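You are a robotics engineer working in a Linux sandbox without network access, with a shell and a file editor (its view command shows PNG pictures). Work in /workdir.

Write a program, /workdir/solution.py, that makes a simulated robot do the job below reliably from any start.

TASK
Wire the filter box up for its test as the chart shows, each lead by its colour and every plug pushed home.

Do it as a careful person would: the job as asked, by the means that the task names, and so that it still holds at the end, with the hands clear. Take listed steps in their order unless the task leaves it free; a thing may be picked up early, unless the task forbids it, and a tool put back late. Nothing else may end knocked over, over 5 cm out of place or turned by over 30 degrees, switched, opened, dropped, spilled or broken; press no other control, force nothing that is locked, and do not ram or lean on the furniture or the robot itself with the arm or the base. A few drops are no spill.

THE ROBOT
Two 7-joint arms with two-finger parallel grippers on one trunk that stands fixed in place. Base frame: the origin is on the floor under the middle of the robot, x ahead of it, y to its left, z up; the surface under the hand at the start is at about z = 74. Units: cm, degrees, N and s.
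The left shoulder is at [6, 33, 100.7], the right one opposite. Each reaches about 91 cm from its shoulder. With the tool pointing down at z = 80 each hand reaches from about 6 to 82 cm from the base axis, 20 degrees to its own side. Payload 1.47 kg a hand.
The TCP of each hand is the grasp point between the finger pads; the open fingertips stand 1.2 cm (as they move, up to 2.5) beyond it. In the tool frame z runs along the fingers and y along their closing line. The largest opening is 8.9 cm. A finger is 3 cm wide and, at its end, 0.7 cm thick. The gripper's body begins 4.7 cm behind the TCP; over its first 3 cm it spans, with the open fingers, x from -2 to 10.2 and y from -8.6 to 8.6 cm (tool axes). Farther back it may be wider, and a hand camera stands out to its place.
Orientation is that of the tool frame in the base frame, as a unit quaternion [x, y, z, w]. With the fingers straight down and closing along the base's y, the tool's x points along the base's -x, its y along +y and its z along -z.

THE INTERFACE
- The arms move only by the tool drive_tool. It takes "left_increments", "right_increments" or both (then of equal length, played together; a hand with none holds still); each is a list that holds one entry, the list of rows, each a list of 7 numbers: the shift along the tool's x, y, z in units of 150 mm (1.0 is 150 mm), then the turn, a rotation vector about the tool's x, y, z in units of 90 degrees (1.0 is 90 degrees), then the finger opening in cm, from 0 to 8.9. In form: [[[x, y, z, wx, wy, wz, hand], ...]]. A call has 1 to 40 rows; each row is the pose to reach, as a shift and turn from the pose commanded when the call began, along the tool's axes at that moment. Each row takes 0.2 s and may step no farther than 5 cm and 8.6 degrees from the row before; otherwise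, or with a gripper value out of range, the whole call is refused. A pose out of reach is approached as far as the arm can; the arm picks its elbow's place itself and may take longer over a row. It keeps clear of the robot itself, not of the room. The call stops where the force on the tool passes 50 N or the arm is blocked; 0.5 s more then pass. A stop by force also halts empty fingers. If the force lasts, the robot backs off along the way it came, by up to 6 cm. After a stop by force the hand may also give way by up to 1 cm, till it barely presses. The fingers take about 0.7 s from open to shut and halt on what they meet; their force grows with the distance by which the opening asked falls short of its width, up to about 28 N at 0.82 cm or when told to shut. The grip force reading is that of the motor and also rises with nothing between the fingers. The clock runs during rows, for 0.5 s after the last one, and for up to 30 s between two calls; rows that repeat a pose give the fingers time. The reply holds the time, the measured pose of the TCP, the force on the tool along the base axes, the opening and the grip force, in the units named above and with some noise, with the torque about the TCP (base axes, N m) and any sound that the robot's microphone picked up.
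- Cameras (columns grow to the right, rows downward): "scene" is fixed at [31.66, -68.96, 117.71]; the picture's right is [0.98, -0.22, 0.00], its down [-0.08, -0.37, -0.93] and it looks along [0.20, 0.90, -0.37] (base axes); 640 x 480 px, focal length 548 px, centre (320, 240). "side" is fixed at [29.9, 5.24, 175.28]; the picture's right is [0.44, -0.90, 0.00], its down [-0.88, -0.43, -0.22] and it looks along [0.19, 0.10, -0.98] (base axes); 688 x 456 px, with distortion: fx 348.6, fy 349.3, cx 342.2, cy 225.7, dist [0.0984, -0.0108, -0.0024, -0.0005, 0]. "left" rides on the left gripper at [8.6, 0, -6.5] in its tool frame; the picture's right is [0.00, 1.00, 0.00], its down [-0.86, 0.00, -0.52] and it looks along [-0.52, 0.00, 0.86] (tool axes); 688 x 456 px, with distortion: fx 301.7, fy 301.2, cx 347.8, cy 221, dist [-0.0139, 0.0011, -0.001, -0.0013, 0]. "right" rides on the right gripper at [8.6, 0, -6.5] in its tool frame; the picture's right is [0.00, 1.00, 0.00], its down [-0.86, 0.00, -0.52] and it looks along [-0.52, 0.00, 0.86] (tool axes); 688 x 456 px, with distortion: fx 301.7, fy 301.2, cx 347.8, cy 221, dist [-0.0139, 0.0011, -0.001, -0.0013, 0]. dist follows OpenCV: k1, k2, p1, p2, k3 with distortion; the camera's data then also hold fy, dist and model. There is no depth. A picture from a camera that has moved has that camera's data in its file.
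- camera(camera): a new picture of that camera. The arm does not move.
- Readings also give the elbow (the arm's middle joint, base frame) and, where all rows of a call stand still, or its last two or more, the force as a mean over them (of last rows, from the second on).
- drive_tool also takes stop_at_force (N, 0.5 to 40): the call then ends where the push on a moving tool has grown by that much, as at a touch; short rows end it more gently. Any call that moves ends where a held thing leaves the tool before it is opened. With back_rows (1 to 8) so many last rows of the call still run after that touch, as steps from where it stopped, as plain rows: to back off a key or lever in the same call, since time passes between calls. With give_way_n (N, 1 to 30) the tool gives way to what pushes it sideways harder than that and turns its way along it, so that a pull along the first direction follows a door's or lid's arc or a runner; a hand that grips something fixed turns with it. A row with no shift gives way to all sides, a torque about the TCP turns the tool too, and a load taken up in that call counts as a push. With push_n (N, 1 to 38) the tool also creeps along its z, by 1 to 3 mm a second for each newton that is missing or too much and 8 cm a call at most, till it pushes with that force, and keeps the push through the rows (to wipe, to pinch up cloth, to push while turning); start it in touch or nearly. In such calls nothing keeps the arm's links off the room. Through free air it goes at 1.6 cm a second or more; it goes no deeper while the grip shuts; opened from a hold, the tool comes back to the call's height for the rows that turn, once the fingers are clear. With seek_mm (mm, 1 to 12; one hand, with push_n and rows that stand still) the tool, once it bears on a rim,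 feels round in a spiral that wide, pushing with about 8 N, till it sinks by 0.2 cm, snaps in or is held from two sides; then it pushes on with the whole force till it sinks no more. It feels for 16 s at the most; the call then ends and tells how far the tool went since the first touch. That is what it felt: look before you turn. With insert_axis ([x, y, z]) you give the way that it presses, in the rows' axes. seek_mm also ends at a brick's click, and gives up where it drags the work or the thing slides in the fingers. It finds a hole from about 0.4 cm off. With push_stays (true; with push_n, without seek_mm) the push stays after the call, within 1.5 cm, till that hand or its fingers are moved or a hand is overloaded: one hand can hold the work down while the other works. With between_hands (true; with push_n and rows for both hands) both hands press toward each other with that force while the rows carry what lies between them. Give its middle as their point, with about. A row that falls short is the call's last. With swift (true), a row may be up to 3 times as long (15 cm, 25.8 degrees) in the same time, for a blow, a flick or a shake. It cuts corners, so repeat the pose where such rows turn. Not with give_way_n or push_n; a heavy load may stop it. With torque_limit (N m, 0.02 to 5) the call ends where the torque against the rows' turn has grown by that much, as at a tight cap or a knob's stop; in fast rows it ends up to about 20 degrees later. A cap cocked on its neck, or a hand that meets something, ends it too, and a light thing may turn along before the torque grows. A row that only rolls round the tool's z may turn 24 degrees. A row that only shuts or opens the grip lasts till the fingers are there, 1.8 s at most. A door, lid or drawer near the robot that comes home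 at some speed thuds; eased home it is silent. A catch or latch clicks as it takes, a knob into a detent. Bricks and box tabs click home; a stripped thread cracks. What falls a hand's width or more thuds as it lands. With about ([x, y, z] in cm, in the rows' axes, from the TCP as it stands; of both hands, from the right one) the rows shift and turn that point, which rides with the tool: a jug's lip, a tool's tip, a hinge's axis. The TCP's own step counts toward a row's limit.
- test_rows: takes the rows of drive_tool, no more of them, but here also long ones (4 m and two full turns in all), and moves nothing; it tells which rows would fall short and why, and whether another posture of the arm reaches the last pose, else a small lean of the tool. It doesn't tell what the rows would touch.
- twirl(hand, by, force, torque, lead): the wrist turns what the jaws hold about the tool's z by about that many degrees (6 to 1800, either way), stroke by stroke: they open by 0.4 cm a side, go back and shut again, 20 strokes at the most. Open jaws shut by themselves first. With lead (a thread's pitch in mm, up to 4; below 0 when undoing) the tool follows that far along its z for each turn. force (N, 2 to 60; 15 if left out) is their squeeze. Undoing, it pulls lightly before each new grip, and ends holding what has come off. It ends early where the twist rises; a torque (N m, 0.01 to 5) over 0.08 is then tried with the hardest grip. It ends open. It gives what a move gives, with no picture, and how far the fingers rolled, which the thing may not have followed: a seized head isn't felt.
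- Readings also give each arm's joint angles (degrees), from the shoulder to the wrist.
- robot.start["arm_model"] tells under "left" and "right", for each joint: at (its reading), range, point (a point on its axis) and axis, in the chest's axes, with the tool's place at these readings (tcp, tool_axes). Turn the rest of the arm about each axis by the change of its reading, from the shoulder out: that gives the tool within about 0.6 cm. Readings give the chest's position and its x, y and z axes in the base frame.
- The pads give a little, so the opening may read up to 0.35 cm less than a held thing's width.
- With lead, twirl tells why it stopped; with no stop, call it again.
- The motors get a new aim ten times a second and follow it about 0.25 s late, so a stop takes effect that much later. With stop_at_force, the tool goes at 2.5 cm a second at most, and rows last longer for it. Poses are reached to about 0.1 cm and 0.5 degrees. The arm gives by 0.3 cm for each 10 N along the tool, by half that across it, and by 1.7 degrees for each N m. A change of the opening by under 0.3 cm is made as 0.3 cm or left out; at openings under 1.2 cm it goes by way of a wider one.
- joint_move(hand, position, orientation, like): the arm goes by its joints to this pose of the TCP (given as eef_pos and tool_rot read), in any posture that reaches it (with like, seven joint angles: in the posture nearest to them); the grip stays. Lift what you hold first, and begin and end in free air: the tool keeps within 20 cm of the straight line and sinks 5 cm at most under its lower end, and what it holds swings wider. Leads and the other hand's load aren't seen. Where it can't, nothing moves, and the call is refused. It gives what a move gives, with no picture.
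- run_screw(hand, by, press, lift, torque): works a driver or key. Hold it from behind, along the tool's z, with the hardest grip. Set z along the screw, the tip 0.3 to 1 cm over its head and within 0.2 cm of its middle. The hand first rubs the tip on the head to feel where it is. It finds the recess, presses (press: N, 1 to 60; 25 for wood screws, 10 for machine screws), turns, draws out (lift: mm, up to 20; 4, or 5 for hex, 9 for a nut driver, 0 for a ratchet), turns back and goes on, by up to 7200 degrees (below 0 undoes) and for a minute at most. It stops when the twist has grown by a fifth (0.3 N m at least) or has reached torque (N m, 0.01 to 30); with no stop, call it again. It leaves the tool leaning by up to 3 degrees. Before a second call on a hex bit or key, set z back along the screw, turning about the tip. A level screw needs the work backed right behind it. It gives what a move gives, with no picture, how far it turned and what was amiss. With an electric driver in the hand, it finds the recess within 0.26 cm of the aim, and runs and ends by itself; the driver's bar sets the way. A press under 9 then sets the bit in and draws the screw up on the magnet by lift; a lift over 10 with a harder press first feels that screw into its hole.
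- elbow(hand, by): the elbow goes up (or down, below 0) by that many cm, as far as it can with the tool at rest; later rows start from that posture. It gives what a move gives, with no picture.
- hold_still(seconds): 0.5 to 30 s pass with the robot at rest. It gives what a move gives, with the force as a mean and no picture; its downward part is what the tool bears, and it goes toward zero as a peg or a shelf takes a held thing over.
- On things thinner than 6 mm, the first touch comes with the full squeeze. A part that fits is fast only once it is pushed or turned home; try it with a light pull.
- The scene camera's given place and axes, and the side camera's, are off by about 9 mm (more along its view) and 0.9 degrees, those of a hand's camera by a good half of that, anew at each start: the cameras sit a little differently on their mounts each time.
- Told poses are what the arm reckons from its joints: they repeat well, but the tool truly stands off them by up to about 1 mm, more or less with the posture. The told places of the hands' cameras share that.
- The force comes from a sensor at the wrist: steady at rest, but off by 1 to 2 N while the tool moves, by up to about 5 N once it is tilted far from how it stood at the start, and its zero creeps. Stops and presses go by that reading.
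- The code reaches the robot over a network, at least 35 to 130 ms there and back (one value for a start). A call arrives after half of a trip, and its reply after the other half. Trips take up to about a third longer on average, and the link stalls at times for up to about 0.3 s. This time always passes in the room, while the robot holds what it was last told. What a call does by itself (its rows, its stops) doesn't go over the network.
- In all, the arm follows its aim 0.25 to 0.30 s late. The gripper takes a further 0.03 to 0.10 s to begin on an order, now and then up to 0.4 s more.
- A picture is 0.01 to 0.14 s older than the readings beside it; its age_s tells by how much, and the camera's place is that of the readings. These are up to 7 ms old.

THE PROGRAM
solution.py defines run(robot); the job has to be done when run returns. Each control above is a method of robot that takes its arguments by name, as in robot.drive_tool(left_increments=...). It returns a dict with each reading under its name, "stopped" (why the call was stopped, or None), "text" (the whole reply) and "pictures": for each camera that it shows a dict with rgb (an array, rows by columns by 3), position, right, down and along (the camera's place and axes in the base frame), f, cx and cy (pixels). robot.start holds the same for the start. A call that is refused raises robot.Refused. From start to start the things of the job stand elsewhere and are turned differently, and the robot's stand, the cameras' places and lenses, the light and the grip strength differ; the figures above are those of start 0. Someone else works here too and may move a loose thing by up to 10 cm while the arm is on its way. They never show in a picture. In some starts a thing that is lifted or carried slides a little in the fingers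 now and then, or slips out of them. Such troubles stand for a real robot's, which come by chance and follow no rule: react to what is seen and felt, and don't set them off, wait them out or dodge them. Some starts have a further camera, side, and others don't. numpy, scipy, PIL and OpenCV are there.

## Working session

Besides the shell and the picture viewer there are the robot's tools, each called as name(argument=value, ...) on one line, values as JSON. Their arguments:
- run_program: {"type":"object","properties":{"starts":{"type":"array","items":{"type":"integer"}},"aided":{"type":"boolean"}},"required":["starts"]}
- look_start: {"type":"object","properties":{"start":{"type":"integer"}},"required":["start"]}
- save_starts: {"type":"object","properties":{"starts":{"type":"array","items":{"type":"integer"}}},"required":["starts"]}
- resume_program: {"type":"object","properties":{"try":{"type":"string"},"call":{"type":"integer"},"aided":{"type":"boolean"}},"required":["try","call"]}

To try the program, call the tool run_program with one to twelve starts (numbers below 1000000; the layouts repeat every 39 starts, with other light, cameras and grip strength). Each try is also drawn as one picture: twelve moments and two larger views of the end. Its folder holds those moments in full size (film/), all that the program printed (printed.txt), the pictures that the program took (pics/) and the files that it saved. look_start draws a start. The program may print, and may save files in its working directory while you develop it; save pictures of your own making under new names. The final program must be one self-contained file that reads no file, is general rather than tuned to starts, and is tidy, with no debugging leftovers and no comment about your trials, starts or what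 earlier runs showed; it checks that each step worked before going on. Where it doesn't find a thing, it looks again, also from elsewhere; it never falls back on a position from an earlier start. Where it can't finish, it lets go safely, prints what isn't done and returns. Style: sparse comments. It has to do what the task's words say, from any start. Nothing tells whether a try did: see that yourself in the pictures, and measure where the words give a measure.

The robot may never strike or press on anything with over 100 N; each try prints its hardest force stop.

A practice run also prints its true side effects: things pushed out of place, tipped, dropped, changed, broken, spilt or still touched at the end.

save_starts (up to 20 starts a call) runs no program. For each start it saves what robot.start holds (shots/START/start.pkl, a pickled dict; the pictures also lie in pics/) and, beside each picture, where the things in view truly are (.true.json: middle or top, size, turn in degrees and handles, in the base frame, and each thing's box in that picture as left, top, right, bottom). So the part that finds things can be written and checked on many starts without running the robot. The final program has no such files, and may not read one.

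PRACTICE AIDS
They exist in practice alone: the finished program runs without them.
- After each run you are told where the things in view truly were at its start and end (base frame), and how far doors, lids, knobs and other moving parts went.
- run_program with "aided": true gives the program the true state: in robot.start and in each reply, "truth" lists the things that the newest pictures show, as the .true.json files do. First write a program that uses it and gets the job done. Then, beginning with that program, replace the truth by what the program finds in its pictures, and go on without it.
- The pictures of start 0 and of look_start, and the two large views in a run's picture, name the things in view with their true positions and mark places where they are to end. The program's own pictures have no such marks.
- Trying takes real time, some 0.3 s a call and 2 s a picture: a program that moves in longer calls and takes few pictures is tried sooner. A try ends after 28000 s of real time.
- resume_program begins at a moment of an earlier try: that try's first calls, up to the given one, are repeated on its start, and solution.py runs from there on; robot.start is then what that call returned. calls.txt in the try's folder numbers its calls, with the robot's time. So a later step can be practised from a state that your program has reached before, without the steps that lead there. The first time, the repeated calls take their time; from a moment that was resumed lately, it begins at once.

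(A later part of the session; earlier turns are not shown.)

```bash
cd /workdir; cat src/d_plug.py src/dz_lead.py src/f_grip.py
```

```text
# ---------------------------------------------------------------- plugs

def rod(*sections):
    """Points of a round part along a plug's axis, from (distance ahead of the body's front, radius) pairs."""
    turn = np.radians(np.arange(0, 360, 30))
    return np.array([[x, r * np.cos(a), r * np.sin(a)] for x, r in sections for a in turn])


BODY = np.array([[x, y * r, z * r] for x, r in ((0, PLUG_HALF), (-2.6, PLUG_HALF), (-3.0, 0.5))
                 for y in (-1, 1) for z in (-1, 1)])
BOOT = rod((-3.0, 0.42), (-3.8, 0.28))
STUB = rod((-3.8, 0.2), (-4.8, 0.2))
PIN = rod((0.0, 0.2), (1.4, 0.2))
CORD = rod((-4.4, 0.3), (-7.0, 0.9))


class Plug:
    """A plug; face is the middle of its body's front, and the pin points along the first of its axes."""

    def __init__(self, colour, face, axes, match=0.0):
        self.colour, self.face, self.axes, self.match = colour, np.array(face, float), axes, match
        self.yaw = np.degrees(np.arctan2(axes[1, 0], axes[0, 0]))
        self.pitch = np.degrees(np.arcsin(axes[2, 0]))
        self.middle = self.at(-1.5)

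    def at(self, ahead):
        return self.face + ahead * self.axes[:, 0]

    def part(self, points):
        return self.face + points @ self.axes.T

    def moved(self, change):
        """Shifted along its own axes, then turned about its middle by yaw and pitch."""
        axes = self.axes @ frame(change[3], change[4])
        return Plug(self.colour, self.middle + self.axes @ change[:3] + 1.5 * axes[:, 0], axes)


def inside(outline, pixels, edge=2.0):
    """How far each pixel is inside a convex outline, 0 to 1 across an edge that many pixels wide."""
    edges = np.roll(outline, -1, 0) - outline
    normals = edges[:, ::-1] * [1, -1] / np.maximum(np.linalg.norm(edges, axis=1, keepdims=True), 1e-6)
    return np.clip(0.5 - (pixels @ normals.T - np.sum(normals * outline, 1)).max(1) / edge, 0, 1)


def silhouette(view, plug, pixels, edge=2.0):
    body, boot, stub = (inside(view.outline(plug.part(part)), pixels, edge) for part in (BODY, BOOT, STUB))
    if (view.place - plug.at(-3.0)) @ plug.axes[:, 0] < 0:
        return np.maximum(np.minimum(body, 1 - boot), stub)
    return np.maximum(body, np.minimum(stub, 1 - boot))


def evidence(view, plug, margin, spacing):
    """Pixels round a plug, how far they have its colour, and their weight: none where another lead may hide it."""
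    outline = view.outline(plug.part(np.r_[BODY, BOOT]))
    scale = view.scale(plug.middle)
    low = np.maximum(outline.min(0) - margin * scale, 0).astype(int)
    high = np.minimum(outline.max(0) + margin * scale, view.rgb.shape[1::-1]).astype(int)
    stride = int(spacing * scale) + 1
    rows, columns = (a.ravel() for a in np.mgrid[low[1]:high[1]:stride, low[0]:high[0]:stride])
    weight = np.clip(1 - 2 * view.others(plug.colour)[rows, columns], 0, 1)
    return np.c_[columns, rows].astype(float), view.mask(plug.colour)[rows, columns], weight


class Sighting:
    """A plug's colour in one picture, near a first guess; softness widens the edges for a coarse fit."""

    def __init__(self, view, guess, softness, spacing, held):
        self.view, self.edge = view, max(2.0, softness * view.scale(guess.middle))
        self.pixels, self.seen, weight = evidence(view, guess, 0.5 + softness, spacing)
        self.weight = np.maximum(weight, held) * (inside(view.outline(guess.part(CORD)), self.pixels) < 0.5)
        self.amount = self.seen.sum()

    def errors(self, plug):
        return 4 * self.weight * (silhouette(self.view, plug, self.pixels, self.edge) - self.seen) / self.amount ** 0.25

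    def match(self, plug):
        model = silhouette(self.view, plug, self.pixels)
        near = inside(self.view.outline(plug.part((BODY + [1.5, 0, 0]) * [1.25, 1.5, 1.5] - [1.5, 0, 0])), self.pixels)
        return float(self.weight @ np.minimum(model, self.seen)
                     / max(self.weight @ np.maximum(model, self.seen * near), 0.6 * model.sum(), 1))


def fit_plug(views, plug, spread, held=False):
    """Fit a plug's outline to its colour. spread: how far it may be off along x, y, z, in yaw and in pitch."""
    spread = np.array(spread, float)
    probes = np.diag([0.004, 0.004, 0.004, 0.12, 0.12])[spread > 0]
    change = np.zeros(5)
    for softness, spacing in ((0.5, 0.12), (0.15, 0.06), (0.0, 0.035)):
        sightings = [Sighting(view, plug.moved(change), softness, spacing, held) for view in views]
        sightings = [sighting for sighting in sightings if sighting.amount > 12]
        if not sightings:
            return Plug(plug.colour, plug.face, plug.axes)

        def errors(trial):
            moved = plug.moved(trial)
            return np.concatenate([s.errors(moved) for s in sightings] + [trial[spread > 0] / spread[spread > 0]])

        for _ in range(6):
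            base = errors(change)
            slopes = np.array([errors(change + probe) - base for probe in probes]).T
            steps = np.linalg.lstsq(slopes, -base, rcond=None)[0]
            change = min((change + stretch * steps @ probes for stretch in (0.5, 1.2, 3)),
                         key=lambda trial: np.sum(errors(trial) ** 2))
            if np.abs(steps).max() < 1 + 8 * softness:
                break
    plug = plug.moved(change)
    plug.match = np.mean([sighting.match(plug) for sighting in sightings])
    return plug


def boot_darkness(view, plug):
    line = plug.at(-3.2)[None, None] + np.array([0, -0.15, -0.3])[None, :, None] * plug.axes[:, 0] + 0.1 * UP
    ahead = plug.at(0.4) + np.array([-0.5, 0.5])[None, :, None] * plug.axes[:, 1] + 0.3 * UP
    return 1 - float(np.median(view.sample(view.shade, line)) / max(view.sample(view.shade, ahead).max(), 1e-3))


def cord_shows(view, plug):
    behind = grid(plug.at(-5.2) - 0.2 * UP, plug.axes[:, 1], plug.axes[:, 0], 1.6, 1.6, 0.1)
    return float(view.sample(view.mask(plug.colour), behind).max(1).mean())


def overlaid(view, plug):
    """Whether another lead lies on a plug's body."""
    top = grid(plug.middle + PLUG_HALF * plug.axes[:, 2], plug.axes[:, 0], plug.axes[:, 1], 2.6, 1.0, 0.1)
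    return view.sample(view.others(plug.colour), top).mean() > 0.1


def find_plugs(view, colour, centre, depth, width, hidden, least):
    """Plugs of a colour that lie on the bench in an area; hidden marks pixels to leave out."""
    points = grid(centre, heading(90), heading(0), width + 4, depth + 4, 0.1)
    own, other = (cv2.GaussianBlur(view.sample(mask * ~hidden, points), (0, 0), 5.5)
                  for mask in (view.mask(colour), view.others(colour)))
    dense = cv2.GaussianBlur((own + 0.7 * other) * np.minimum(own / 0.35, 1), (0, 0), 3)
    tops = (dense == cv2.dilate(dense, np.ones((15, 15), np.uint8))) & (dense > 0.55)
    peaks = np.argwhere(tops[20:-20, 20:-20]) + 20
    plugs = []
    for row, column in sorted(peaks, key=lambda peak: -dense[tuple(peak)])[:6]:
        middle = points[row, column]
        if not view.shows(middle, 14) or any(np.linalg.norm(middle - plug.middle) < 1.6 for plug in plugs):
            continue
        guesses = [Plug(colour, middle + 1.45 * heading(yaw), frame(yaw)) for yaw in range(0, 360, 15)]
        pixels, seen, weight = evidence(view, guesses[0].moved([1, 0, 0, 0, 0]), 2.5, 0.12)
        first = min(guesses, key=lambda plug: weight @ (silhouette(view, plug, pixels) - seen) ** 2)
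        fits = [fit_plug([view], first.moved([0, 0, 0, turn, 0]), (2, 2, 0, 60, 0)) for turn in (0, 180)]
        best = max(fits, key=lambda plug: plug.match + 0.3 * boot_darkness(view, plug) + 0.2 * cord_shows(view, plug)
                   + 0.05 * plug.axes[0, 0])
        whole = view.shows(best.part(BODY), 2).all()
        if best.match > least and whole and all(np.linalg.norm(best.middle - plug.middle) > 1.2 for plug in plugs):
            plugs.append(best)
    return plugs


# ---------------------------------------------------------------- crossed leads

def trace_lead(views, first, second, bench):
    """The course of a lead that lies flat, from one plug to the other, and how well it shows at each point."""
    centre = np.r_[(first.at(-9)[:2] + second.at(-9)[:2]) / 2, bench + 0.3]
    points = grid(centre, heading(90), heading(0), 40, 40, 0.2)
    own, other, nearest = np.zeros(points.shape[:2]), np.zeros(points.shape[:2]), np.zeros(points.shape[:2])
    for view in views:
        scale = view.scale(points) * (view.sample(view.blind.astype(np.uint8), points, 1) == 0)
        own = np.where(scale > nearest, view.sample(view.mask(first.colour), points), own)
        other = np.where(scale > nearest, view.sample(view.others(first.colour), points), other)
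        nearest = np.maximum(nearest, scale)
    toll = np.where(nearest > 0, 1 + 60 * (1 - cv2.GaussianBlur(own, (0, 0), 0.7)) ** 2 * (1 - 0.75 * other), 8).ravel()
    cell = np.arange(own.size).reshape(own.shape)
    a, b = (np.concatenate([part.ravel() for part in parts]) for parts in (
        (cell[:-1], cell[:, :-1], cell[:-1, :-1], cell[:-1, 1:]), (cell[1:], cell[:, 1:], cell[1:, 1:], cell[1:, :-1])))
    points = points.reshape(-1, 3)[:, :2]
    graph = csr_matrix((np.linalg.norm(points[a] - points[b], axis=1) * (toll[a] + toll[b]), (a, b)), (own.size,) * 2)
    start, end = (np.linalg.norm(points - plug.at(-4.2)[:2], axis=1).argmin() for plug in (first, second))
    way, path = dijkstra(graph, directed=False, indices=end, return_predecessors=True)[1], [start]
    while path[-1] != end:
        path.append(way[path[-1]])
    ends = [np.array([plug.at(-back)[:2] for back in np.arange(0, 4.2, 0.2)]) for plug in (first, second)]
    course = np.r_[ends[0], points[path], ends[1][::-1]]
    shows = np.r_[np.full(len(ends[0]), 0.5), own.ravel()[path], np.full(len(ends[1]), 0.5)]
    return gaussian_filter1d(course, 2, axis=0, mode='nearest'), shows


def crossings(a, b):
    """Index pairs of the segments where two courses cross."""
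    def straddles(line, points):
        along, off = np.diff(line, axis=0)[:, None], points[None] - line[:-1, None]
        return np.diff(along[..., 0] * off[..., 1] > along[..., 1] * off[..., 0], axis=1)

    return np.argwhere(straddles(a, b) & straddles(b, a).T)


def crossed_ends(views, loose, bench):
    """For each two leads that cross: the plugs nearest to a crossing, the upper first, and whether the leads are linked."""
    leads = [(plugs, *trace_lead(views, *plugs, bench)) for plugs in loose.values() if len(plugs) == 2]
    found = []
    for pair in itertools.combinations(leads, 2):
        marks = []
        for places in crossings(pair[0][1], pair[1][1]):
            sides = [(shows[max(k - 4, 0):k + 6].min(), min(k, len(shows) - k), plugs[int(2 * k > len(shows))])
                     for k, (plugs, _, shows) in zip(places, pair)]
            lower, upper = sorted(sides, key=lambda side: side[0])
            marks.append((upper[1] + lower[1], upper[2], lower[2]))
            note('cross', pair[0][1][places[0]].round(1), upper[2].colour, '%.2f %d' % upper[:2], lower[2].colour, '%.2f %d' % lower[:2])  #D
        if marks:
            _, upper, lower = min(marks, key=lambda mark: mark[0])
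            found.append((upper, lower, any(mark[1].colour != upper.colour for mark in marks)))
    return found


# ---------------------------------------------------------------- choosing a grip

# behind: from the plug's face back to the fingertips' middle. A screened grip has a hanging lead in its way;
# with a firm one, the plug can be lifted and pushed home.
Grip = namedtuple('Grip', 'cost pose yaw opening behind screened firm')
GRIP_BEHIND_FACE = 1.9
OPEN = 2.8
RAISED = 1.55


def patch(length, width):
    return grid(np.zeros(3), heading(0), heading(90), length, width, 0.35).reshape(-1, 3)


def closeness(distance, margin):
    return np.clip(1 - distance / margin, 0, 1) ** 2


class Surroundings:
    """What lies round a loose plug, as maps of the distance to it, seen down the slant of the fingers."""
    SIZE, STEP = 26.0, 0.125

    def __init__(self, plug, others, views, bench, hanging, blue_box):
        self.plug, self.bench = plug, bench
        self.centre, self.axes = np.r_[plug.middle[:2], bench], frame(plug.yaw)
        self.slant = UP - np.tan(np.radians(TILT)) * self.axes[:, 0]
        self.floor = grid(self.centre, self.axes[:, 1], self.axes[:, 0], self.SIZE, self.SIZE, self.STEP)
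        maps = {name: np.zeros(self.floor.shape[:2], np.uint8)
                for name in ('own', 'plugs', 'cord', 'leads', 'raised', 'pinchable', 'foreign')}
        for name, thing in [('own', plug)] + [('plugs', other) for other in others]:
            for part in (BODY, BOOT, STUB, PIN):
                points = thing.part(part)
                points = points - (points[:, 2:] - bench) * UP - (thing.middle[2] - bench - PLUG_HALF) * (self.slant - UP)
                cv2.fillConvexPoly(maps[name], cv2.convexHull(np.round(8 * self.cells(points)).astype(np.int32)), 1, shift=3)
        lying = [plug] + [other for other in others if other.middle[2] < bench + 2]
        leads = [view.leads(lying, blue_box) for view in views]
        for height in np.arange(0.25, 6.0, 0.27) if views else ():
            points = self.floor + height * self.slant
            hull = np.fmin.reduce([view.sample(image, points, np.nan) for view, image in zip(views, leads)])
            for colour, layer in zip(HUES, np.moveaxis(hull > 0.4, -1, 0)):
                own = colour == plug.colour
                if height < 2.0 or colour in hanging:
                    maps['cord' if own else 'leads'] |= layer & (height < (1.0 if own else 1.4))
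                    maps['raised'] |= layer & (height > RAISED + 0.6 * own)
                    maps['pinchable' if own else 'foreign'] |= layer & (height < 3.0 or not own)
        self.maps = {name: self.STEP * cv2.distanceTransform(1 - image, cv2.DIST_L2, 5).clip(0, 1e3)
                     for name, image in maps.items()}

    def cells(self, points):
        return ((points - self.centre) @ self.axes)[..., 1::-1] / self.STEP + round(self.SIZE / 2 / self.STEP)

    def gap(self, name, points):
        """The least distance from each row of points to a kind of thing."""
        cells = self.cells(points).astype(np.float32)
        return cv2.remap(self.maps[name], cells[..., 0], cells[..., 1], cv2.INTER_LINEAR,
                         borderMode=cv2.BORDER_REPLICATE).min(1)

    @staticmethod
    def fingertips(tips, yaw, opening):
        side = (opening / 2 + 0.35) * heading(90)
        return tips[:, None] + np.r_[patch(2.8, 0.7) + side, patch(2.8, 0.7) - side] @ frame(yaw).T

    def grips(self, missed):
        """Ways to take the plug, best first; missed are the grips that have failed."""
        behinds, asides = (a.ravel() for a in np.meshgrid(
            [-0.5, 0.0, 0.5, 1.0, 1.4, GRIP_BEHIND_FACE, 2.3, 2.7, 3.2, 4.8, 5.5, 6.3],
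            [-0.8, -0.4, -0.2, 0, 0.2, 0.4, 0.8]))
        thin = behinds > 4.2
        covered = self.gap('raised', (self.centre + patch(3.5, 1.4) @ self.axes.T + 1.5 * self.axes[:, 0])[None]) < 0.1
        grips = []
        for turn, opening in itertools.product((0, -12, 12, -25, 25, -40, 40), (1.5, 2.0, 2.4, OPEN, 3.5, 4.5)):
            yaw = self.plug.yaw + turn
            tips = self.centre + (1.5 - behinds[:, None]) * self.axes[:, 0] + asides[:, None] * heading(yaw + 90)
            fingers = self.fingertips(tips, yaw, opening)
            jaws = tips[:, None] + patch(2.8, opening) @ frame(yaw).T
            own, plugs, raised = (self.gap(name, fingers) for name in ('own', 'plugs', 'raised'))
            under = closeness(np.minimum(self.gap('leads', fingers), self.gap('cord', fingers)), 0.3)
            pinched, straddled, beside = (self.gap(name, jaws) < 0.1 for name in ('plugs', 'raised', 'leads'))
            screened = straddled | (raised < 0.15)
            firm = (behinds > 1.7) & (behinds < 2.8) & ~pinched & ~screened & ~covered
            costs = (4 * closeness(own, 0.45) + 3 * closeness(plugs, 0.45) + 4 * (plugs < 0.03) + 2.5 * pinched
                     + np.where(screened, 1.2, 3 * closeness(raised, 0.45))
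                     + np.where(thin, 2 * (under + beside), 0.3 * under + (0.1 + screened) * beside)
                     + 1.2 * ~firm + 0.4 * thin + 0.15 * np.abs(behinds - GRIP_BEHIND_FACE) + 0.3 * np.abs(asides)
                     + abs(turn) / 60 + 0.1 * abs(opening - OPEN))
            for old in missed:
                before = self.fingertips((old.pose.position + FINGER_REACH * old.pose.axes[:, 2])[None], old.yaw, old.opening)
                costs += 2 * np.exp(-np.mean(np.sum((fingers - before)[..., :2] ** 2, -1), 1) / 0.6)
            heights = np.where(thin, 0.52, np.where(beside | (under > 0), 0.87, 0.62))
            heights = np.maximum(heights, self.plug.middle[2] - self.bench - 0.3)
            for k in np.flatnonzero((own > 0.1) & (np.abs(asides) < opening / 2 - 0.5)):
                pose = tip_pose(tips[k] + heights[k] * UP, tool_axes(yaw))
                grips.append(Grip(costs[k], pose, yaw, opening, behinds[k], screened[k], firm[k]))
        return sorted(grips, key=lambda grip: grip.cost)

    def cord_grips(self, shunned):
        """Ways to pinch the plug's lead, best first: near the plug, clear of other things and of the shunned points."""
        tips, opening = self.floor[self.maps['pinchable'] == 0][::5], 3.5
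        base = np.linalg.norm(tips - self.centre, axis=1) / 8
        for point in shunned:
            base += 3 * closeness(np.linalg.norm((tips - point)[:, :2], axis=1), 5.0)
        grips = []
        for yaw in range(-60, 61, 15) if len(tips) else ():
            fingers, jaws = self.fingertips(tips, yaw, opening), tips[:, None] + patch(2.8, opening) @ frame(yaw).T
            costs = (base + abs(yaw) / 60 + sum(2 * closeness(self.gap(name, fingers), 1.5) for name in ('pinchable', 'raised'))
                     + sum(5 * closeness(self.gap(name, np.hstack([fingers, jaws])), 0.8) for name in ('plugs', 'foreign')))
            grips += [Grip(cost, tip_pose(tip + 0.52 * UP, tool_axes(yaw)), yaw, opening, 0.0, False, False)
                      for cost, tip in zip(costs, tips) if cost < 6]
        return sorted(grips, key=lambda grip: grip.cost)

    def shifts(self, grip, towards):
        """Shifts along the bench that would leave the plug in the open, best first."""
        shifts = np.array([length * heading(way) for length in (3, 4.5, 6, 8) for way in range(0, 360, 20)])
        tip = (grip.pose.position + FINGER_REACH * grip.pose.axes[:, 2]) * [1, 1, 0] + self.bench * UP
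        zone = (self.centre + shifts)[:, None] + patch(5.5, 3.5) @ self.axes.T
        costs = 0.03 * np.linalg.norm(shifts, axis=1) + 0.04 * np.linalg.norm((self.centre + shifts - towards)[:, :2], axis=1)
        for name, weight in (('plugs', 2.0), ('raised', 2.5), ('leads', 0.7)):
            costs += weight * closeness(self.gap(name, zone), 2.5)
        for share in np.linspace(0.2, 1, 5):
            fingers = self.fingertips(tip + share * shifts, grip.yaw, 2 * PLUG_HALF)
            body = (self.centre + share * shifts)[:, None] + patch(3.0, 1.4) @ self.axes.T
            costs += 0.8 * closeness(self.gap('raised', fingers), 0.6)
            costs += 0.3 * closeness(np.minimum(self.gap('plugs', fingers), self.gap('plugs', body)), 0.4)
        return shifts[np.argsort(costs)]

    def open_above(self):
        return self.gap('raised', (self.centre + patch(6.0, 2.4) @ self.axes.T)[None])[0] > 0.3
```

run_program(starts=[2023,2031,2032,2033,2034,2035,2036,2037,2038,2039,3000,3001])

```text
start 2023: the program ran to its end; ended at 471 s after 262 calls; force stops 0; side effects: none; picture: runs/036_start2023/film.png
truly, at the start (base frame, cm): red lead middle [40.6, 32.5, 74.3]; red plug middle [52.8, 35.8, 74.7], turned -91.0 degrees; red plug middle [52.7, 28.6, 74.7], turned -91.0 degrees; yellow lead middle [44.7, 18.7, 74.3]; yellow plug middle [57.5, 20.5, 74.7], turned -98.0 degrees; yellow plug middle [56.5, 13.4, 74.7], turned -98.0 degrees; green lead middle [42.3, 2.0, 74.3]; green plug middle [54.5, 6.2, 74.7], turned -87.0 degrees; green plug middle [54.9, -1.0, 74.7], turned -87.0 degrees; blue lead middle [43.7, -22.8, 74.3]; blue plug middle [53.2, -14.1, 74.7], turned -63.0 degrees; blue plug middle [56.4, -20.5, 74.7], turned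 -63.0 degrees; signal generator middle [67.5, -12.5, 78.7], turned -90.0 degrees; oscilloscope middle [67.6, 6.0, 80.7], turned -90.0 degrees; power unit middle [65.5, 37.1, 78.2], turned -89.0 degrees
truly, at the end (base frame, cm): red lead middle [47.6, 31.5, 76.1]; red plug middle [58.1, 37.0, 78.2], turned -89.0 degrees; red plug middle [60.7, 28.8, 78.2], turned -90.0 degrees; yellow lead middle [48.9, 17.6, 76.0]; yellow plug middle [60.9, 24.0, 78.2], turned -90.0 degrees; yellow plug middle [60.8, 11.6, 78.2], turned -90.0 degrees; green lead middle [50.8, 5.4, 76.2]; green plug middle [60.9, 19.2, 78.2], turned -90.0 degrees; green plug middle [60.9, -8.4, 78.2], turned -91.0 degrees; blue lead middle [49.0, -7.4, 76.1]; blue plug middle [60.9, 0.4, 78.2], turned -90.0 degrees; blue plug middle [60.8, -15.5, 78.2], turned -90.0 degrees; power unit middle [65.5, 37.1, 78.2], turned -89.0 degrees; signal generator middle [67.6, -12.5, 78.7], turned -90.0 degrees; filter box middle [68.1, 24.0, 77.7], turned -90.0 degrees; oscilloscope middle [67.6, 6.0, 80.7], turned -90.0 degrees
END {'==': 8, 'press gap': 8, 'seek': 3}

start 2031: the program ran to its end; ended at 519 s after 293 calls; force stops 0; side effects: none; picture: runs/036_start2031/film.png
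truly, at the start (base frame, cm): red lead middle [32.2, 21.9, 74.3]; red plug middle [44.4, 18.5, 74.7], turned -122.0 degrees; red plug middle [40.6, 12.4, 74.7], turned -122.0 degrees; yellow lead middle [33.7, -6.3, 74.3]; yellow plug middle [45.0, -0.3, 74.7], turned -77.0 degrees; yellow plug middle [46.6, -7.3, 74.7], turned -77.0 degrees; green lead middle [31.2, -16.5, 74.3]; green plug middle [44.1, -14.9, 74.7], turned -99.0 degrees; green plug middle [42.7, -22.0, 74.7], turned -101.0 degrees; blue lead middle [30.4, -30.0, 74.3]; blue plug middle [43.1, -27.5, 74.7], turned -95.0 degrees; blue plug middle [42.4, -34.7, 74.7], turned -95.0 degrees; oscilloscope middle [57.5, -14.0, 80.7], turned -90.0 degrees; signal generator middle [56.7, -33.5, 78.7], turned -91.0 degrees; filter box middle [58.0, 4.0, 77.7], turned -90.0 degrees; power unit middle [57.2, 18.5, 78.2], turned -79.0 degrees
truly, at the end (base frame, cm): red lead middle [38.5, 11.6, 76.2]; red plug middle [50.0, 17.1, 78.2], turned -80.0 degrees; red plug middle [50.7, 8.8, 78.2], turned -90.0 degrees; yellow lead middle [38.9, -2.4, 75.9]; yellow plug middle [50.9, 4.0, 78.2], turned -90.0 degrees; yellow plug middle [50.8, -8.4, 78.2], turned -90.0 degrees; green lead middle [40.6, -14.8, 76.1]; green plug middle [50.9, -0.8, 78.2], turned -90.0 degrees; green plug middle [50.1, -29.3, 78.2], turned -92.0 degrees; blue lead middle [38.6, -27.6, 76.0]; blue plug middle [50.8, -19.6, 78.2], turned -90.0 degrees; blue plug middle [50.0, -36.3, 78.2], turned -91.0 degrees; signal generator middle [56.8, -33.5, 78.7], turned -91.0 degrees; filter box middle [58.1, 4.0, 77.7], turned -90.0 degrees; oscilloscope middle [57.6, -14.0, 80.7], turned -90.0 degrees; power unit middle [57.3, 18.5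, 78.2], turned -79.0 degrees
END {'==': 8, 'drag ': 1, 'press gap': 8, 'regrip': 1, 'swing': 3, 'seek': 1}

start 2032: the program ran to its end; ended at 626 s after 341 calls; force stops 0; side effects: none; picture: runs/036_start2032/film.png
truly, at the start (base frame, cm): red lead middle [25.5, 11.8, 74.4]; red plug middle [38.5, 11.1, 74.7], turned -110.0 degrees; red plug middle [35.4, 4.5, 74.7], turned -106.0 degrees; yellow lead middle [33.5, 5.7, 74.3]; yellow plug middle [46.4, 6.8, 74.7], turned -101.0 degrees; yellow plug middle [45.0, -0.3, 74.7], turned -101.0 degrees; green lead middle [29.0, -12.4, 74.3]; green plug middle [39.9, -5.4, 74.7], turned -74.0 degrees; green plug middle [41.9, -12.3, 74.7], turned -74.0 degrees; blue lead middle [26.8, -22.5, 74.3]; blue plug middle [39.7, -21.3, 74.7], turned -101.0 degrees; blue plug middle [38.3, -28.4, 74.7], turned -101.0 degrees; power unit middle [58.0, 21.5, 78.2], turned -90.0 degrees; filter box middle [58.0, 9.0, 77.7], turned -90.0 degrees; oscilloscope middle [57.5, -9.0, 80.7], turned -90.0 degrees; signal generator middle [57.5, -27.5, 78.7], turned -90.0 degrees
truly, at the end (base frame, cm): red lead middle [47.5, 20.1, 75.7]; red plug middle [50.5, 21.5, 78.3], turned -90.0 degrees; red plug middle [50.7, 13.8, 78.2], turned -90.0 degrees; yellow lead middle [38.9, 2.9, 76.0]; yellow plug middle [50.9, 9.0, 78.2], turned -90.0 degrees; yellow plug middle [50.8, -3.4, 78.2], turned -90.0 degrees; green lead middle [40.7, -9.6, 76.5]; green plug middle [50.9, 4.1, 78.2], turned -90.0 degrees; green plug middle [50.9, -23.5, 78.2], turned -90.0 degrees; blue lead middle [39.1, -22.5, 76.0]; blue plug middle [50.8, -14.6, 78.2], turned -90.0 degrees; blue plug middle [50.9, -30.5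, 78.2], turned -90.0 degrees; signal generator middle [57.6, -27.5, 78.7], turned -90.0 degrees; filter box middle [58.1, 9.0, 77.7], turned -90.0 degrees; oscilloscope middle [57.6, -9.0, 80.7], turned -90.0 degrees; power unit middle [58.0, 21.5, 78.2], turned -90.0 degrees
END {'==': 10, 'drag ': 2, 'press gap': 8, 'regrip': 3, 'seek': 3}

start 2033: the program ran to its end; ended at 549 s after 309 calls; force stops 0; side effects: none; picture: runs/036_start2033/film.png
truly, at the start (base frame, cm): red lead middle [40.4, 12.9, 74.3]; red plug middle [51.2, 19.5, 74.7], turned -75.0 degrees; red plug middle [53.0, 12.6, 74.7], turned -75.0 degrees; yellow lead middle [41.9, -11.1, 74.4]; yellow plug middle [50.5, -2.0, 74.7], turned -64.0 degrees; yellow plug middle [54.9, -8.0, 74.7], turned -62.0 degrees; green lead middle [34.4, -13.0, 74.3]; green plug middle [46.9, -10.7, 74.7], turned -95.0 degrees; green plug middle [46.6, -17.7, 74.7], turned -94.0 degrees; blue lead middle [37.0, -26.1, 74.3]; blue plug middle [49.7, -24.1, 74.7], turned -97.0 degrees; blue plug middle [48.9, -31.2, 74.7], turned -97.0 degrees; power unit middle [67.6, 17.1, 78.2], turned -90.0 degrees; oscilloscope middle [67.5, -14.0, 80.7], turned -90.0 degrees
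truly, at the end (base frame, cm): red lead middle [48.6, 12.5, 76.1]; red plug middle [60.3, 17.1, 78.2], turned -90.0 degrees; red plug middle [60.7, 8.8, 78.2], turned -90.0 degrees; yellow lead middle [48.9, -1.9, 75.9]; yellow plug middle [60.9, 4.0, 78.2], turned -90.0 degrees; yellow plug middle [60.9, -8.4, 78.2], turned -90.0 degrees; green lead middle [50.8, -14.7, 76.3]; green plug middle [60.9, -0.8, 78.2], turned -90.0 degrees; green plug middle [60.9, -28.5, 78.2], turned -90.0 degrees; blue lead middle [49.1, -27.5, 76.0]; blue plug middle [60.9, -19.6, 78.2], turned -90.0 degrees; blue plug middle [60.9, -35.5, 78.2], turned -90.0 degrees; signal generator middle [67.6, -32.5, 78.7], turned -90.0 degrees; filter box middle [68.1, 4.0, 77.7], turned -90.0 degrees; oscilloscope middle [67.6, -14.0, 80.7], turned -90.0 degrees; power unit middle [67.7, 17.1, 78.2], turned -90.0 degrees
END {'==': 9, 'drag ': 1, 'part ': 1, 'press gap': 8, 'regrip': 2, 'seek': 2}

start 2034: the program ran to its end; ended at 476 s after 271 calls; force stops 0; side effects: none; picture: runs/036_start2034/film.png
truly, at the start (base frame, cm): red lead middle [33.6, 24.2, 74.3]; red plug middle [45.3, 29.1, 74.7], turned -84.0 degrees; red plug middle [46.0, 21.9, 74.7], turned -84.0 degrees; yellow lead middle [34.8, 5.0, 74.3]; yellow plug middle [47.2, 8.7, 74.7], turned -90.0 degrees; yellow plug middle [47.2, 1.5, 74.7], turned -90.0 degrees; green lead middle [36.5, -9.1, 74.3]; green plug middle [47.9, -3.2, 74.7], turned -79.0 degrees; green plug middle [49.4, -10.2, 74.7], turned -79.0 degrees; blue lead middle [27.7, -22.1, 74.2]; blue plug middle [40.1, -18.5, 74.7], turned -90.0 degrees; blue plug middle [40.1, -25.7, 74.7], turned -90.0 degrees;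 oscilloscope middle [62.5, -4.0, 80.7], turned -90.0 degrees; signal generator middle [62.5, -22.5, 78.7], turned -90.0 degrees; power unit middle [63.0, 26.5, 78.2], turned -90.0 degrees; filter box middle [63.0, 14.0, 77.7], turned -90.0 degrees
truly, at the end (base frame, cm): red lead middle [43.7, 22.3, 76.2]; red plug middle [55.6, 26.5, 78.3], turned -90.0 degrees; red plug middle [55.7, 18.8, 78.2], turned -90.0 degrees; yellow lead middle [43.9, 7.6, 76.0]; yellow plug middle [55.9, 14.0, 78.2], turned -90.0 degrees; yellow plug middle [55.9, 1.6, 78.2], turned -90.0 degrees; green lead middle [45.8, -4.5, 76.2]; green plug middle [55.9, 9.2, 78.2], turned -90.0 degrees; green plug middle [55.9, -18.4, 78.2], turned -91.0 degrees; blue lead middle [44.0, -17.6, 76.1]; blue plug middle [55.9, -9.6, 78.2], turned -90.0 degrees; blue plug middle [55.8, -25.5, 78.2], turned -90.0 degrees; signal generator middle [62.6, -22.5, 78.7], turned -90.0 degrees; filter box middle [63.1, 14.0, 77.7], turned -90.0 degrees; oscilloscope middle [62.6, -4.0, 80.7], turned -90.0 degrees; power unit middle [63.0, 26.5, 78.2], turned -90.0 degrees
END {'==': 8, 'press gap': 8, 'seek': 3}

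start 2035: the program ran to its end; ended at 519 s after 286 calls; force stops 0; side effects: none; picture: runs/036_start2035/film.png
truly, at the start (base frame, cm): red lead middle [35.3, 20.3, 74.3]; red plug middle [48.0, 20.0, 74.7], turned -108.0 degrees; red plug middle [45.8, 13.1, 74.7], turned -108.0 degrees; yellow lead middle [34.9, 6.8, 74.3]; yellow plug middle [47.5, 4.2, 74.7], turned -118.0 degrees; yellow plug middle [44.1, -2.2, 74.7], turned -118.0 degrees; green lead middle [33.7, -14.0, 74.4]; green plug middle [44.9, -8.0, 74.7], turned -78.0 degrees; green plug middle [46.6, -14.9, 74.7], turned -78.0 degrees; blue lead middle [30.7, -18.4, 74.4]; blue plug middle [43.6, -22.0, 74.7], turned -119.0 degrees; blue plug middle [39.0, -27.5, 74.7], turned -119.0 degrees; oscilloscope middle [62.5, -9.0, 80.7], turned -90.0 degrees; signal generator middle [62.5, -27.5, 78.7], turned -90.0 degrees; power unit middle [63.0, 21.5, 78.2], turned -90.0 degrees; filter box middle [63.0, 9.0, 77.7], turned -90.0 degrees
truly, at the end (base frame, cm): red lead middle [43.7, 17.3, 76.1]; red plug middle [55.6, 21.5, 78.2], turned -90.0 degrees; red plug middle [55.7, 13.8, 78.2], turned -90.0 degrees; yellow lead middle [43.9, 2.6, 76.0]; yellow plug middle [55.9, 9.0, 78.2], turned -90.0 degrees; yellow plug middle [55.8, -3.4, 78.2], turned -90.0 degrees; green lead middle [45.7, -9.6, 76.5]; green plug middle [55.9, 4.2, 78.2], turned -90.0 degrees; green plug middle [55.9, -23.4, 78.2], turned -90.0 degrees; blue lead middle [44.0, -22.4, 76.0]; blue plug middle [55.8, -14.6, 78.2], turned -90.0 degrees; blue plug middle [55.8, -30.4, 78.2], turned -90.0 degrees; signal generator middle [62.6, -27.5, 78.7], turned -90.0 degrees; filter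 box middle [63.1, 9.0, 77.7], turned -90.0 degrees; oscilloscope middle [62.6, -9.0, 80.7], turned -90.0 degrees; power unit middle [63.1, 21.5, 78.2], turned -90.0 degrees
END {'==': 8, 'drag ': 1, 'press gap': 8, 'regrip': 1, 'swing': 2, 'seek': 3}

start 2036: the program ran to its end; ended at 469 s after 273 calls; force stops 0; side effects: none; picture: runs/036_start2036/film.png
truly, at the start (base frame, cm): red lead middle [33.8, 11.8, 74.4]; red plug middle [46.1, 16.9, 74.7], turned -80.0 degrees; red plug middle [45.4, 10.3, 74.7], turned -76.0 degrees; yellow lead middle [38.5, 2.3, 74.4]; yellow plug middle [51.3, 0.6, 74.7], turned -114.0 degrees; yellow plug middle [48.4, -6.0, 74.7], turned -115.0 degrees; green lead middle [37.8, -19.3, 74.3]; green plug middle [50.7, -18.5, 74.7], turned -103.0 degrees; green plug middle [49.1, -25.5, 74.7], turned -103.0 degrees; blue lead middle [32.5, -38.5, 74.3]; blue plug middle [44.0, -32.6, 74.7], turned -79.0 degrees; blue plug middle [45.4, -39.7, 74.7], turned -79.0 degrees; signal generator middle [62.5, -32.5, 78.7], turned -90.0 degrees; oscilloscope middle [62.5, -14.0, 80.7], turned -90.0 degrees; power unit middle [62.0, 17.4, 78.2], turned -87.0 degrees; filter box middle [63.0, 4.0, 77.7], turned -90.0 degrees
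truly, at the end (base frame, cm): red lead middle [43.5, 10.5, 76.2]; red plug middle [54.6, 17.0, 78.2], turned -87.0 degrees; red plug middle [55.7, 8.7, 78.2], turned -90.0 degrees; yellow lead middle [44.2, -0.2, 76.1]; yellow plug middle [55.9, 3.9, 78.2], turned -90.0 degrees; yellow plug middle [55.9, -8.4, 78.2], turned -91.0 degrees; green lead middle [45.8, -14.6, 76.2]; green plug middle [55.9, -0.9, 78.2], turned -90.0 degrees; green plug middle [55.9, -28.5, 78.2], turned -90.0 degrees; blue lead middle [44.0, -27.6, 76.1]; blue plug middle [55.8, -19.6, 78.2], turned -91.0 degrees; blue plug middle [55.8, -35.5, 78.2], turned -90.0 degrees; signal generator middle [62.6, -32.5, 78.7], turned -90.0 degrees; filter box middle [63.1, 3.9, 77.7], turned -90.0 degrees; power unit middle [62.0, 17.4, 78.2], turned -87.0 degrees; oscilloscope middle [62.6, -14.0, 80.7], turned -90.0 degrees
END {'==': 8, 'drag ': 1, 'press gap': 8, 'regrip': 1, 'seek': 2}

start 2037: the program ran to its end; ended at 505 s after 284 calls; force stops 0; side effects: none; picture: runs/036_start2037/film.png
truly, at the start (base frame, cm): red lead middle [37.0, 29.0, 74.3]; red plug middle [48.9, 33.5, 74.7], turned -86.0 degrees; red plug middle [49.4, 26.4, 74.7], turned -86.0 degrees; yellow lead middle [32.2, 13.0, 74.4]; yellow plug middle [43.1, 20.7, 74.7], turned -69.0 degrees; yellow plug middle [44.5, 13.9, 74.7], turned -70.0 degrees; green lead middle [34.0, 5.5, 74.4]; green plug middle [46.7, 7.5, 74.7], turned -97.0 degrees; green plug middle [45.9, 0.3, 74.7], turned -99.0 degrees; blue lead middle [24.9, -10.3, 74.0]; blue plug middle [37.7, -10.3, 74.7], turned -106.0 degrees; blue plug middle [35.7, -17.2, 74.7], turned -106.0 degrees; signal generator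 middle [62.5, -17.5, 78.7], turned -90.0 degrees; oscilloscope middle [62.6, 1.0, 80.7], turned -90.0 degrees; power unit middle [60.9, 33.5, 78.2], turned -77.0 degrees; filter box middle [63.0, 19.0, 77.7], turned -90.0 degrees
truly, at the end (base frame, cm): red lead middle [42.9, 26.3, 76.1]; red plug middle [53.7, 31.8, 78.2], turned -77.0 degrees; red plug middle [55.7, 23.8, 78.2], turned -90.0 degrees; yellow lead middle [43.9, 12.5, 76.1]; yellow plug middle [55.9, 19.0, 78.2], turned -90.0 degrees; yellow plug middle [55.9, 6.6, 78.2], turned -90.0 degrees; green lead middle [45.8, 0.4, 76.2]; green plug middle [55.9, 14.2, 78.2], turned -90.0 degrees; green plug middle [55.9, -13.4, 78.2], turned -91.0 degrees; blue lead middle [44.1, -12.7, 75.9]; blue plug middle [55.9, -4.6, 78.2], turned -90.0 degrees; blue plug middle [55.8, -20.5, 78.2], turned -90.0 degrees; power unit middle [60.9, 33.5, 78.2], turned -77.0 degrees; signal generator middle [62.6, -17.5, 78.7], turned -90.0 degrees; filter box middle [63.1, 19.0, 77.7], turned -90.0 degrees; oscilloscope middle [62.6, 1.0, 80.7], turned -90.0 degrees
END {'==': 9, 'drag ': 1, 'press gap': 8, 'regrip': 1, 'seek': 2}

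start 2038: the program ran to its end; ended at 536 s after 298 calls; force stops 0; side effects: none; picture: runs/036_start2038/film.png
truly, at the start (base frame, cm): red lead middle [48.4, 22.1, 74.3]; red plug middle [61.0, 23.8, 74.7], turned -99.0 degrees; red plug middle [59.9, 16.7, 74.7], turned -99.0 degrees; yellow lead middle [45.8, 1.6, 74.3]; yellow plug middle [56.9, 8.2, 74.7], turned -75.0 degrees; yellow plug middle [58.7, 1.2, 74.7], turned -75.0 degrees; green lead middle [41.3, -10.3, 74.3]; green plug middle [54.2, -9.8, 74.7], turned -104.0 degrees; green plug middle [52.4, -16.8, 74.7], turned -104.0 degrees; blue lead middle [41.6, -25.4, 74.3]; blue plug middle [54.4, -23.9, 74.7], turned -99.0 degrees; blue plug middle [53.3, -31.0, 74.7], turned -99.0 degrees
truly, at the end (base frame, cm): red lead middle [53.8, 17.2, 76.1]; red plug middle [65.7, 21.5, 78.2], turned -90.0 degrees; red plug middle [65.7, 13.8, 78.2], turned -90.0 degrees; yellow lead middle [53.9, 2.6, 75.9]; yellow plug middle [65.9, 9.0, 78.2], turned -90.0 degrees; yellow plug middle [65.9, -3.4, 78.2], turned -90.0 degrees; green lead middle [55.8, -9.6, 76.2]; green plug middle [65.9, 4.2, 78.2], turned -90.0 degrees; green plug middle [65.9, -23.4, 78.2], turned -90.0 degrees; blue lead middle [54.0, -22.6, 76.1]; blue plug middle [65.9, -14.6, 78.2], turned -90.0 degrees; blue plug middle [65.8, -30.5, 78.2], turned -90.0 degrees; signal generator middle [72.6, -27.5, 78.7], turned -90.0 degrees; filter box middle [73.1, 9.0, 77.7], turned -90.0 degrees; oscilloscope middle [72.6, -9.0, 80.7], turned -90.0 degrees; power unit middle [73.1, 21.5, 78.2], turned -90.0 degrees
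END {'==': 8, 'drag ': 1, 'press gap': 8, 'regrip': 2, 'seek': 2}

start 2039: the program ran to its end; ended at 535 s after 309 calls; force stops 0; side effects: none; picture: runs/036_start2039/film.png
truly, at the start (base frame, cm): red lead middle [36.1, 16.4, 74.4]; red plug middle [49.0, 19.1, 74.7], turned -94.0 degrees; red plug middle [47.5, 12.3, 74.7], turned -91.0 degrees; yellow lead middle [33.3, 8.1, 74.4]; yellow plug middle [45.4, 8.1, 74.7], turned -108.0 degrees; yellow plug middle [45.0, 1.4, 74.7], turned -104.0 degrees; green lead middle [32.3, -23.2, 74.3]; green plug middle [40.8, -13.4, 74.7], turned -57.0 degrees; green plug middle [44.7, -19.5, 74.7], turned -57.0 degrees; blue lead middle [38.1, -36.4, 74.3]; blue plug middle [49.7, -30.7, 74.7], turned -80.0 degrees; blue plug middle [50.9, -37.8, 74.7], turned -80.0 degrees; signal generator middle [62.5, -32.5, 78.7], turned -90.0 degrees; oscilloscope middle [62.5, -14.0, 80.7], turned -90.0 degrees; power unit middle [63.0, 16.5, 78.2], turned -90.0 degrees; filter box middle [63.0, 4.0, 77.7], turned -90.0 degrees
truly, at the end (base frame, cm): red lead middle [44.2, 10.0, 76.2]; red plug middle [55.7, 16.5, 78.2], turned -90.0 degrees; red plug middle [55.7, 8.8, 78.2], turned -90.0 degrees; yellow lead middle [44.0, -0.8, 76.0]; yellow plug middle [55.9, 4.0, 78.2], turned -90.0 degrees; yellow plug middle [55.9, -8.4, 78.2], turned -90.0 degrees; green lead middle [45.8, -15.1, 76.4]; green plug middle [55.9, -0.8, 78.2], turned -90.0 degrees; green plug middle [55.9, -28.5, 78.2], turned -90.0 degrees; blue lead middle [44.1, -27.5, 75.9]; blue plug middle [55.8, -19.6, 78.2], turned -90.0 degrees; blue plug middle [55.8, -35.5, 78.2], turned -90.0 degrees; signal generator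 middle [62.6, -32.5, 78.7], turned -90.0 degrees; filter box middle [63.1, 4.0, 77.7], turned -90.0 degrees; oscilloscope middle [62.6, -14.0, 80.7], turned -90.0 degrees; power unit middle [63.1, 16.5, 78.2], turned -90.0 degrees
END {'==': 8, 'drag ': 2, 'part ': 2, 'press gap': 8, 'regrip': 2}

start 3000: the program ran to its end; ended at 507 s after 275 calls; force stops 0; side effects: none; picture: runs/036_start3000/film.png
truly, at the start (base frame, cm): red lead middle [47.7, 26.1, 74.3]; red plug middle [60.3, 27.6, 74.7], turned -100.0 degrees; red plug middle [59.1, 20.5, 74.7], turned -100.0 degrees; yellow lead middle [48.9, -0.5, 74.3]; yellow plug middle [61.1, 3.4, 74.7], turned -88.0 degrees; yellow plug middle [61.3, -3.8, 74.7], turned -88.0 degrees; green lead middle [40.6, -1.9, 74.4]; green plug middle [52.8, -5.9, 74.7], turned -125.0 degrees; green plug middle [48.8, -11.8, 74.7], turned -124.0 degrees; blue lead middle [46.8, -25.7, 74.3]; blue plug middle [59.1, -29.5, 74.7], turned -124.0 degrees; blue plug middle [55.1, -35.5, 74.7], turned -124.0 degrees; filter box middle [73.0, 9.0, 77.7], turned -90.0 degrees; power unit middle [73.0, 21.5, 78.2], turned -90.0 degrees; oscilloscope middle [72.5, -9.0, 80.7], turned -90.0 degrees; signal generator middle [72.5, -27.5, 78.7], turned -90.0 degrees
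truly, at the end (base frame, cm): red lead middle [53.8, 17.2, 76.1]; red plug middle [65.7, 21.5, 78.2], turned -90.0 degrees; red plug middle [65.7, 13.7, 78.2], turned -90.0 degrees; yellow lead middle [53.9, 3.1, 76.0]; yellow plug middle [65.9, 8.9, 78.2], turned -90.0 degrees; yellow plug middle [65.9, -3.4, 78.2], turned -91.0 degrees; green lead middle [55.8, -9.6, 76.2]; green plug middle [65.9, 4.1, 78.2], turned -90.0 degrees; green plug middle [65.9, -23.5, 78.2], turned -90.0 degrees; blue lead middle [54.1, -22.5, 76.1]; blue plug middle [65.8, -14.6, 78.2], turned -90.0 degrees; blue plug middle [65.9, -30.5, 78.2], turned -90.0 degrees; signal generator middle [72.6, -27.5, 78.7], turned -90.0 degrees; filter box middle [73.1, 8.9, 77.7], turned -90.0 degrees; oscilloscope middle [72.6, -9.0, 80.7], turned -90.0 degrees; power unit middle [73.1, 21.5, 78.2], turned -90.0 degrees
END {'==': 8, 'press gap': 8, 'seek': 2}

start 3001: the program ran to its end; ended at 476 s after 258 calls; force stops 0; side effects: none; picture: runs/036_start3001/film.png
truly, at the start (base frame, cm): red lead middle [30.9, 16.7, 74.3]; red plug middle [42.3, 22.1, 74.7], turned -81.0 degrees; red plug middle [43.4, 15.0, 74.7], turned -81.0 degrees; yellow lead middle [34.3, 7.2, 74.3]; yellow plug middle [46.8, 10.4, 74.7], turned -92.0 degrees; yellow plug middle [46.6, 3.2, 74.7], turned -92.0 degrees; green lead middle [38.9, -16.5, 74.3]; green plug middle [48.4, -7.7, 74.7], turned -63.0 degrees; green plug middle [51.6, -14.1, 74.7], turned -63.0 degrees; blue lead middle [38.4, -32.1, 74.3]; blue plug middle [47.7, -23.1, 74.7], turned -62.0 degrees; blue plug middle [51.1, -29.5, 74.7], turned -62.0 degrees; power unit middle [60.3, 26.9, 78.2],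 turned -89.0 degrees; filter box middle [63.0, 14.0, 77.7], turned -90.0 degrees; signal generator middle [62.5, -22.5, 78.7], turned -90.0 degrees; oscilloscope middle [62.5, -4.0, 80.7], turned -90.0 degrees
truly, at the end (base frame, cm): red lead middle [42.5, 21.3, 76.2]; red plug middle [52.9, 26.8, 78.3], turned -88.0 degrees; red plug middle [55.7, 18.8, 78.2], turned -90.0 degrees; yellow lead middle [43.9, 8.0, 76.0]; yellow plug middle [55.9, 14.0, 78.2], turned -90.0 degrees; yellow plug middle [55.8, 1.6, 78.2], turned -90.0 degrees; green lead middle [45.8, -4.6, 76.2]; green plug middle [55.9, 9.2, 78.2], turned -90.0 degrees; green plug middle [55.9, -18.5, 78.2], turned -90.0 degrees; blue lead middle [44.0, -17.7, 76.1]; blue plug middle [55.9, -9.6, 78.2], turned -90.0 degrees; blue plug middle [55.8, -25.5, 78.2], turned -90.0 degrees; power unit middle [60.4, 26.9, 78.2], turned -89.0 degrees; signal generator middle [62.6, -22.5, 78.7], turned -90.0 degrees; filter box middle [63.1, 14.0, 77.7], turned -90.0 degrees; oscilloscope middle [62.6, -4.0, 80.7], turned -90.0 degrees
END {'==': 8, 'press gap': 8, 'seek': 2}
```

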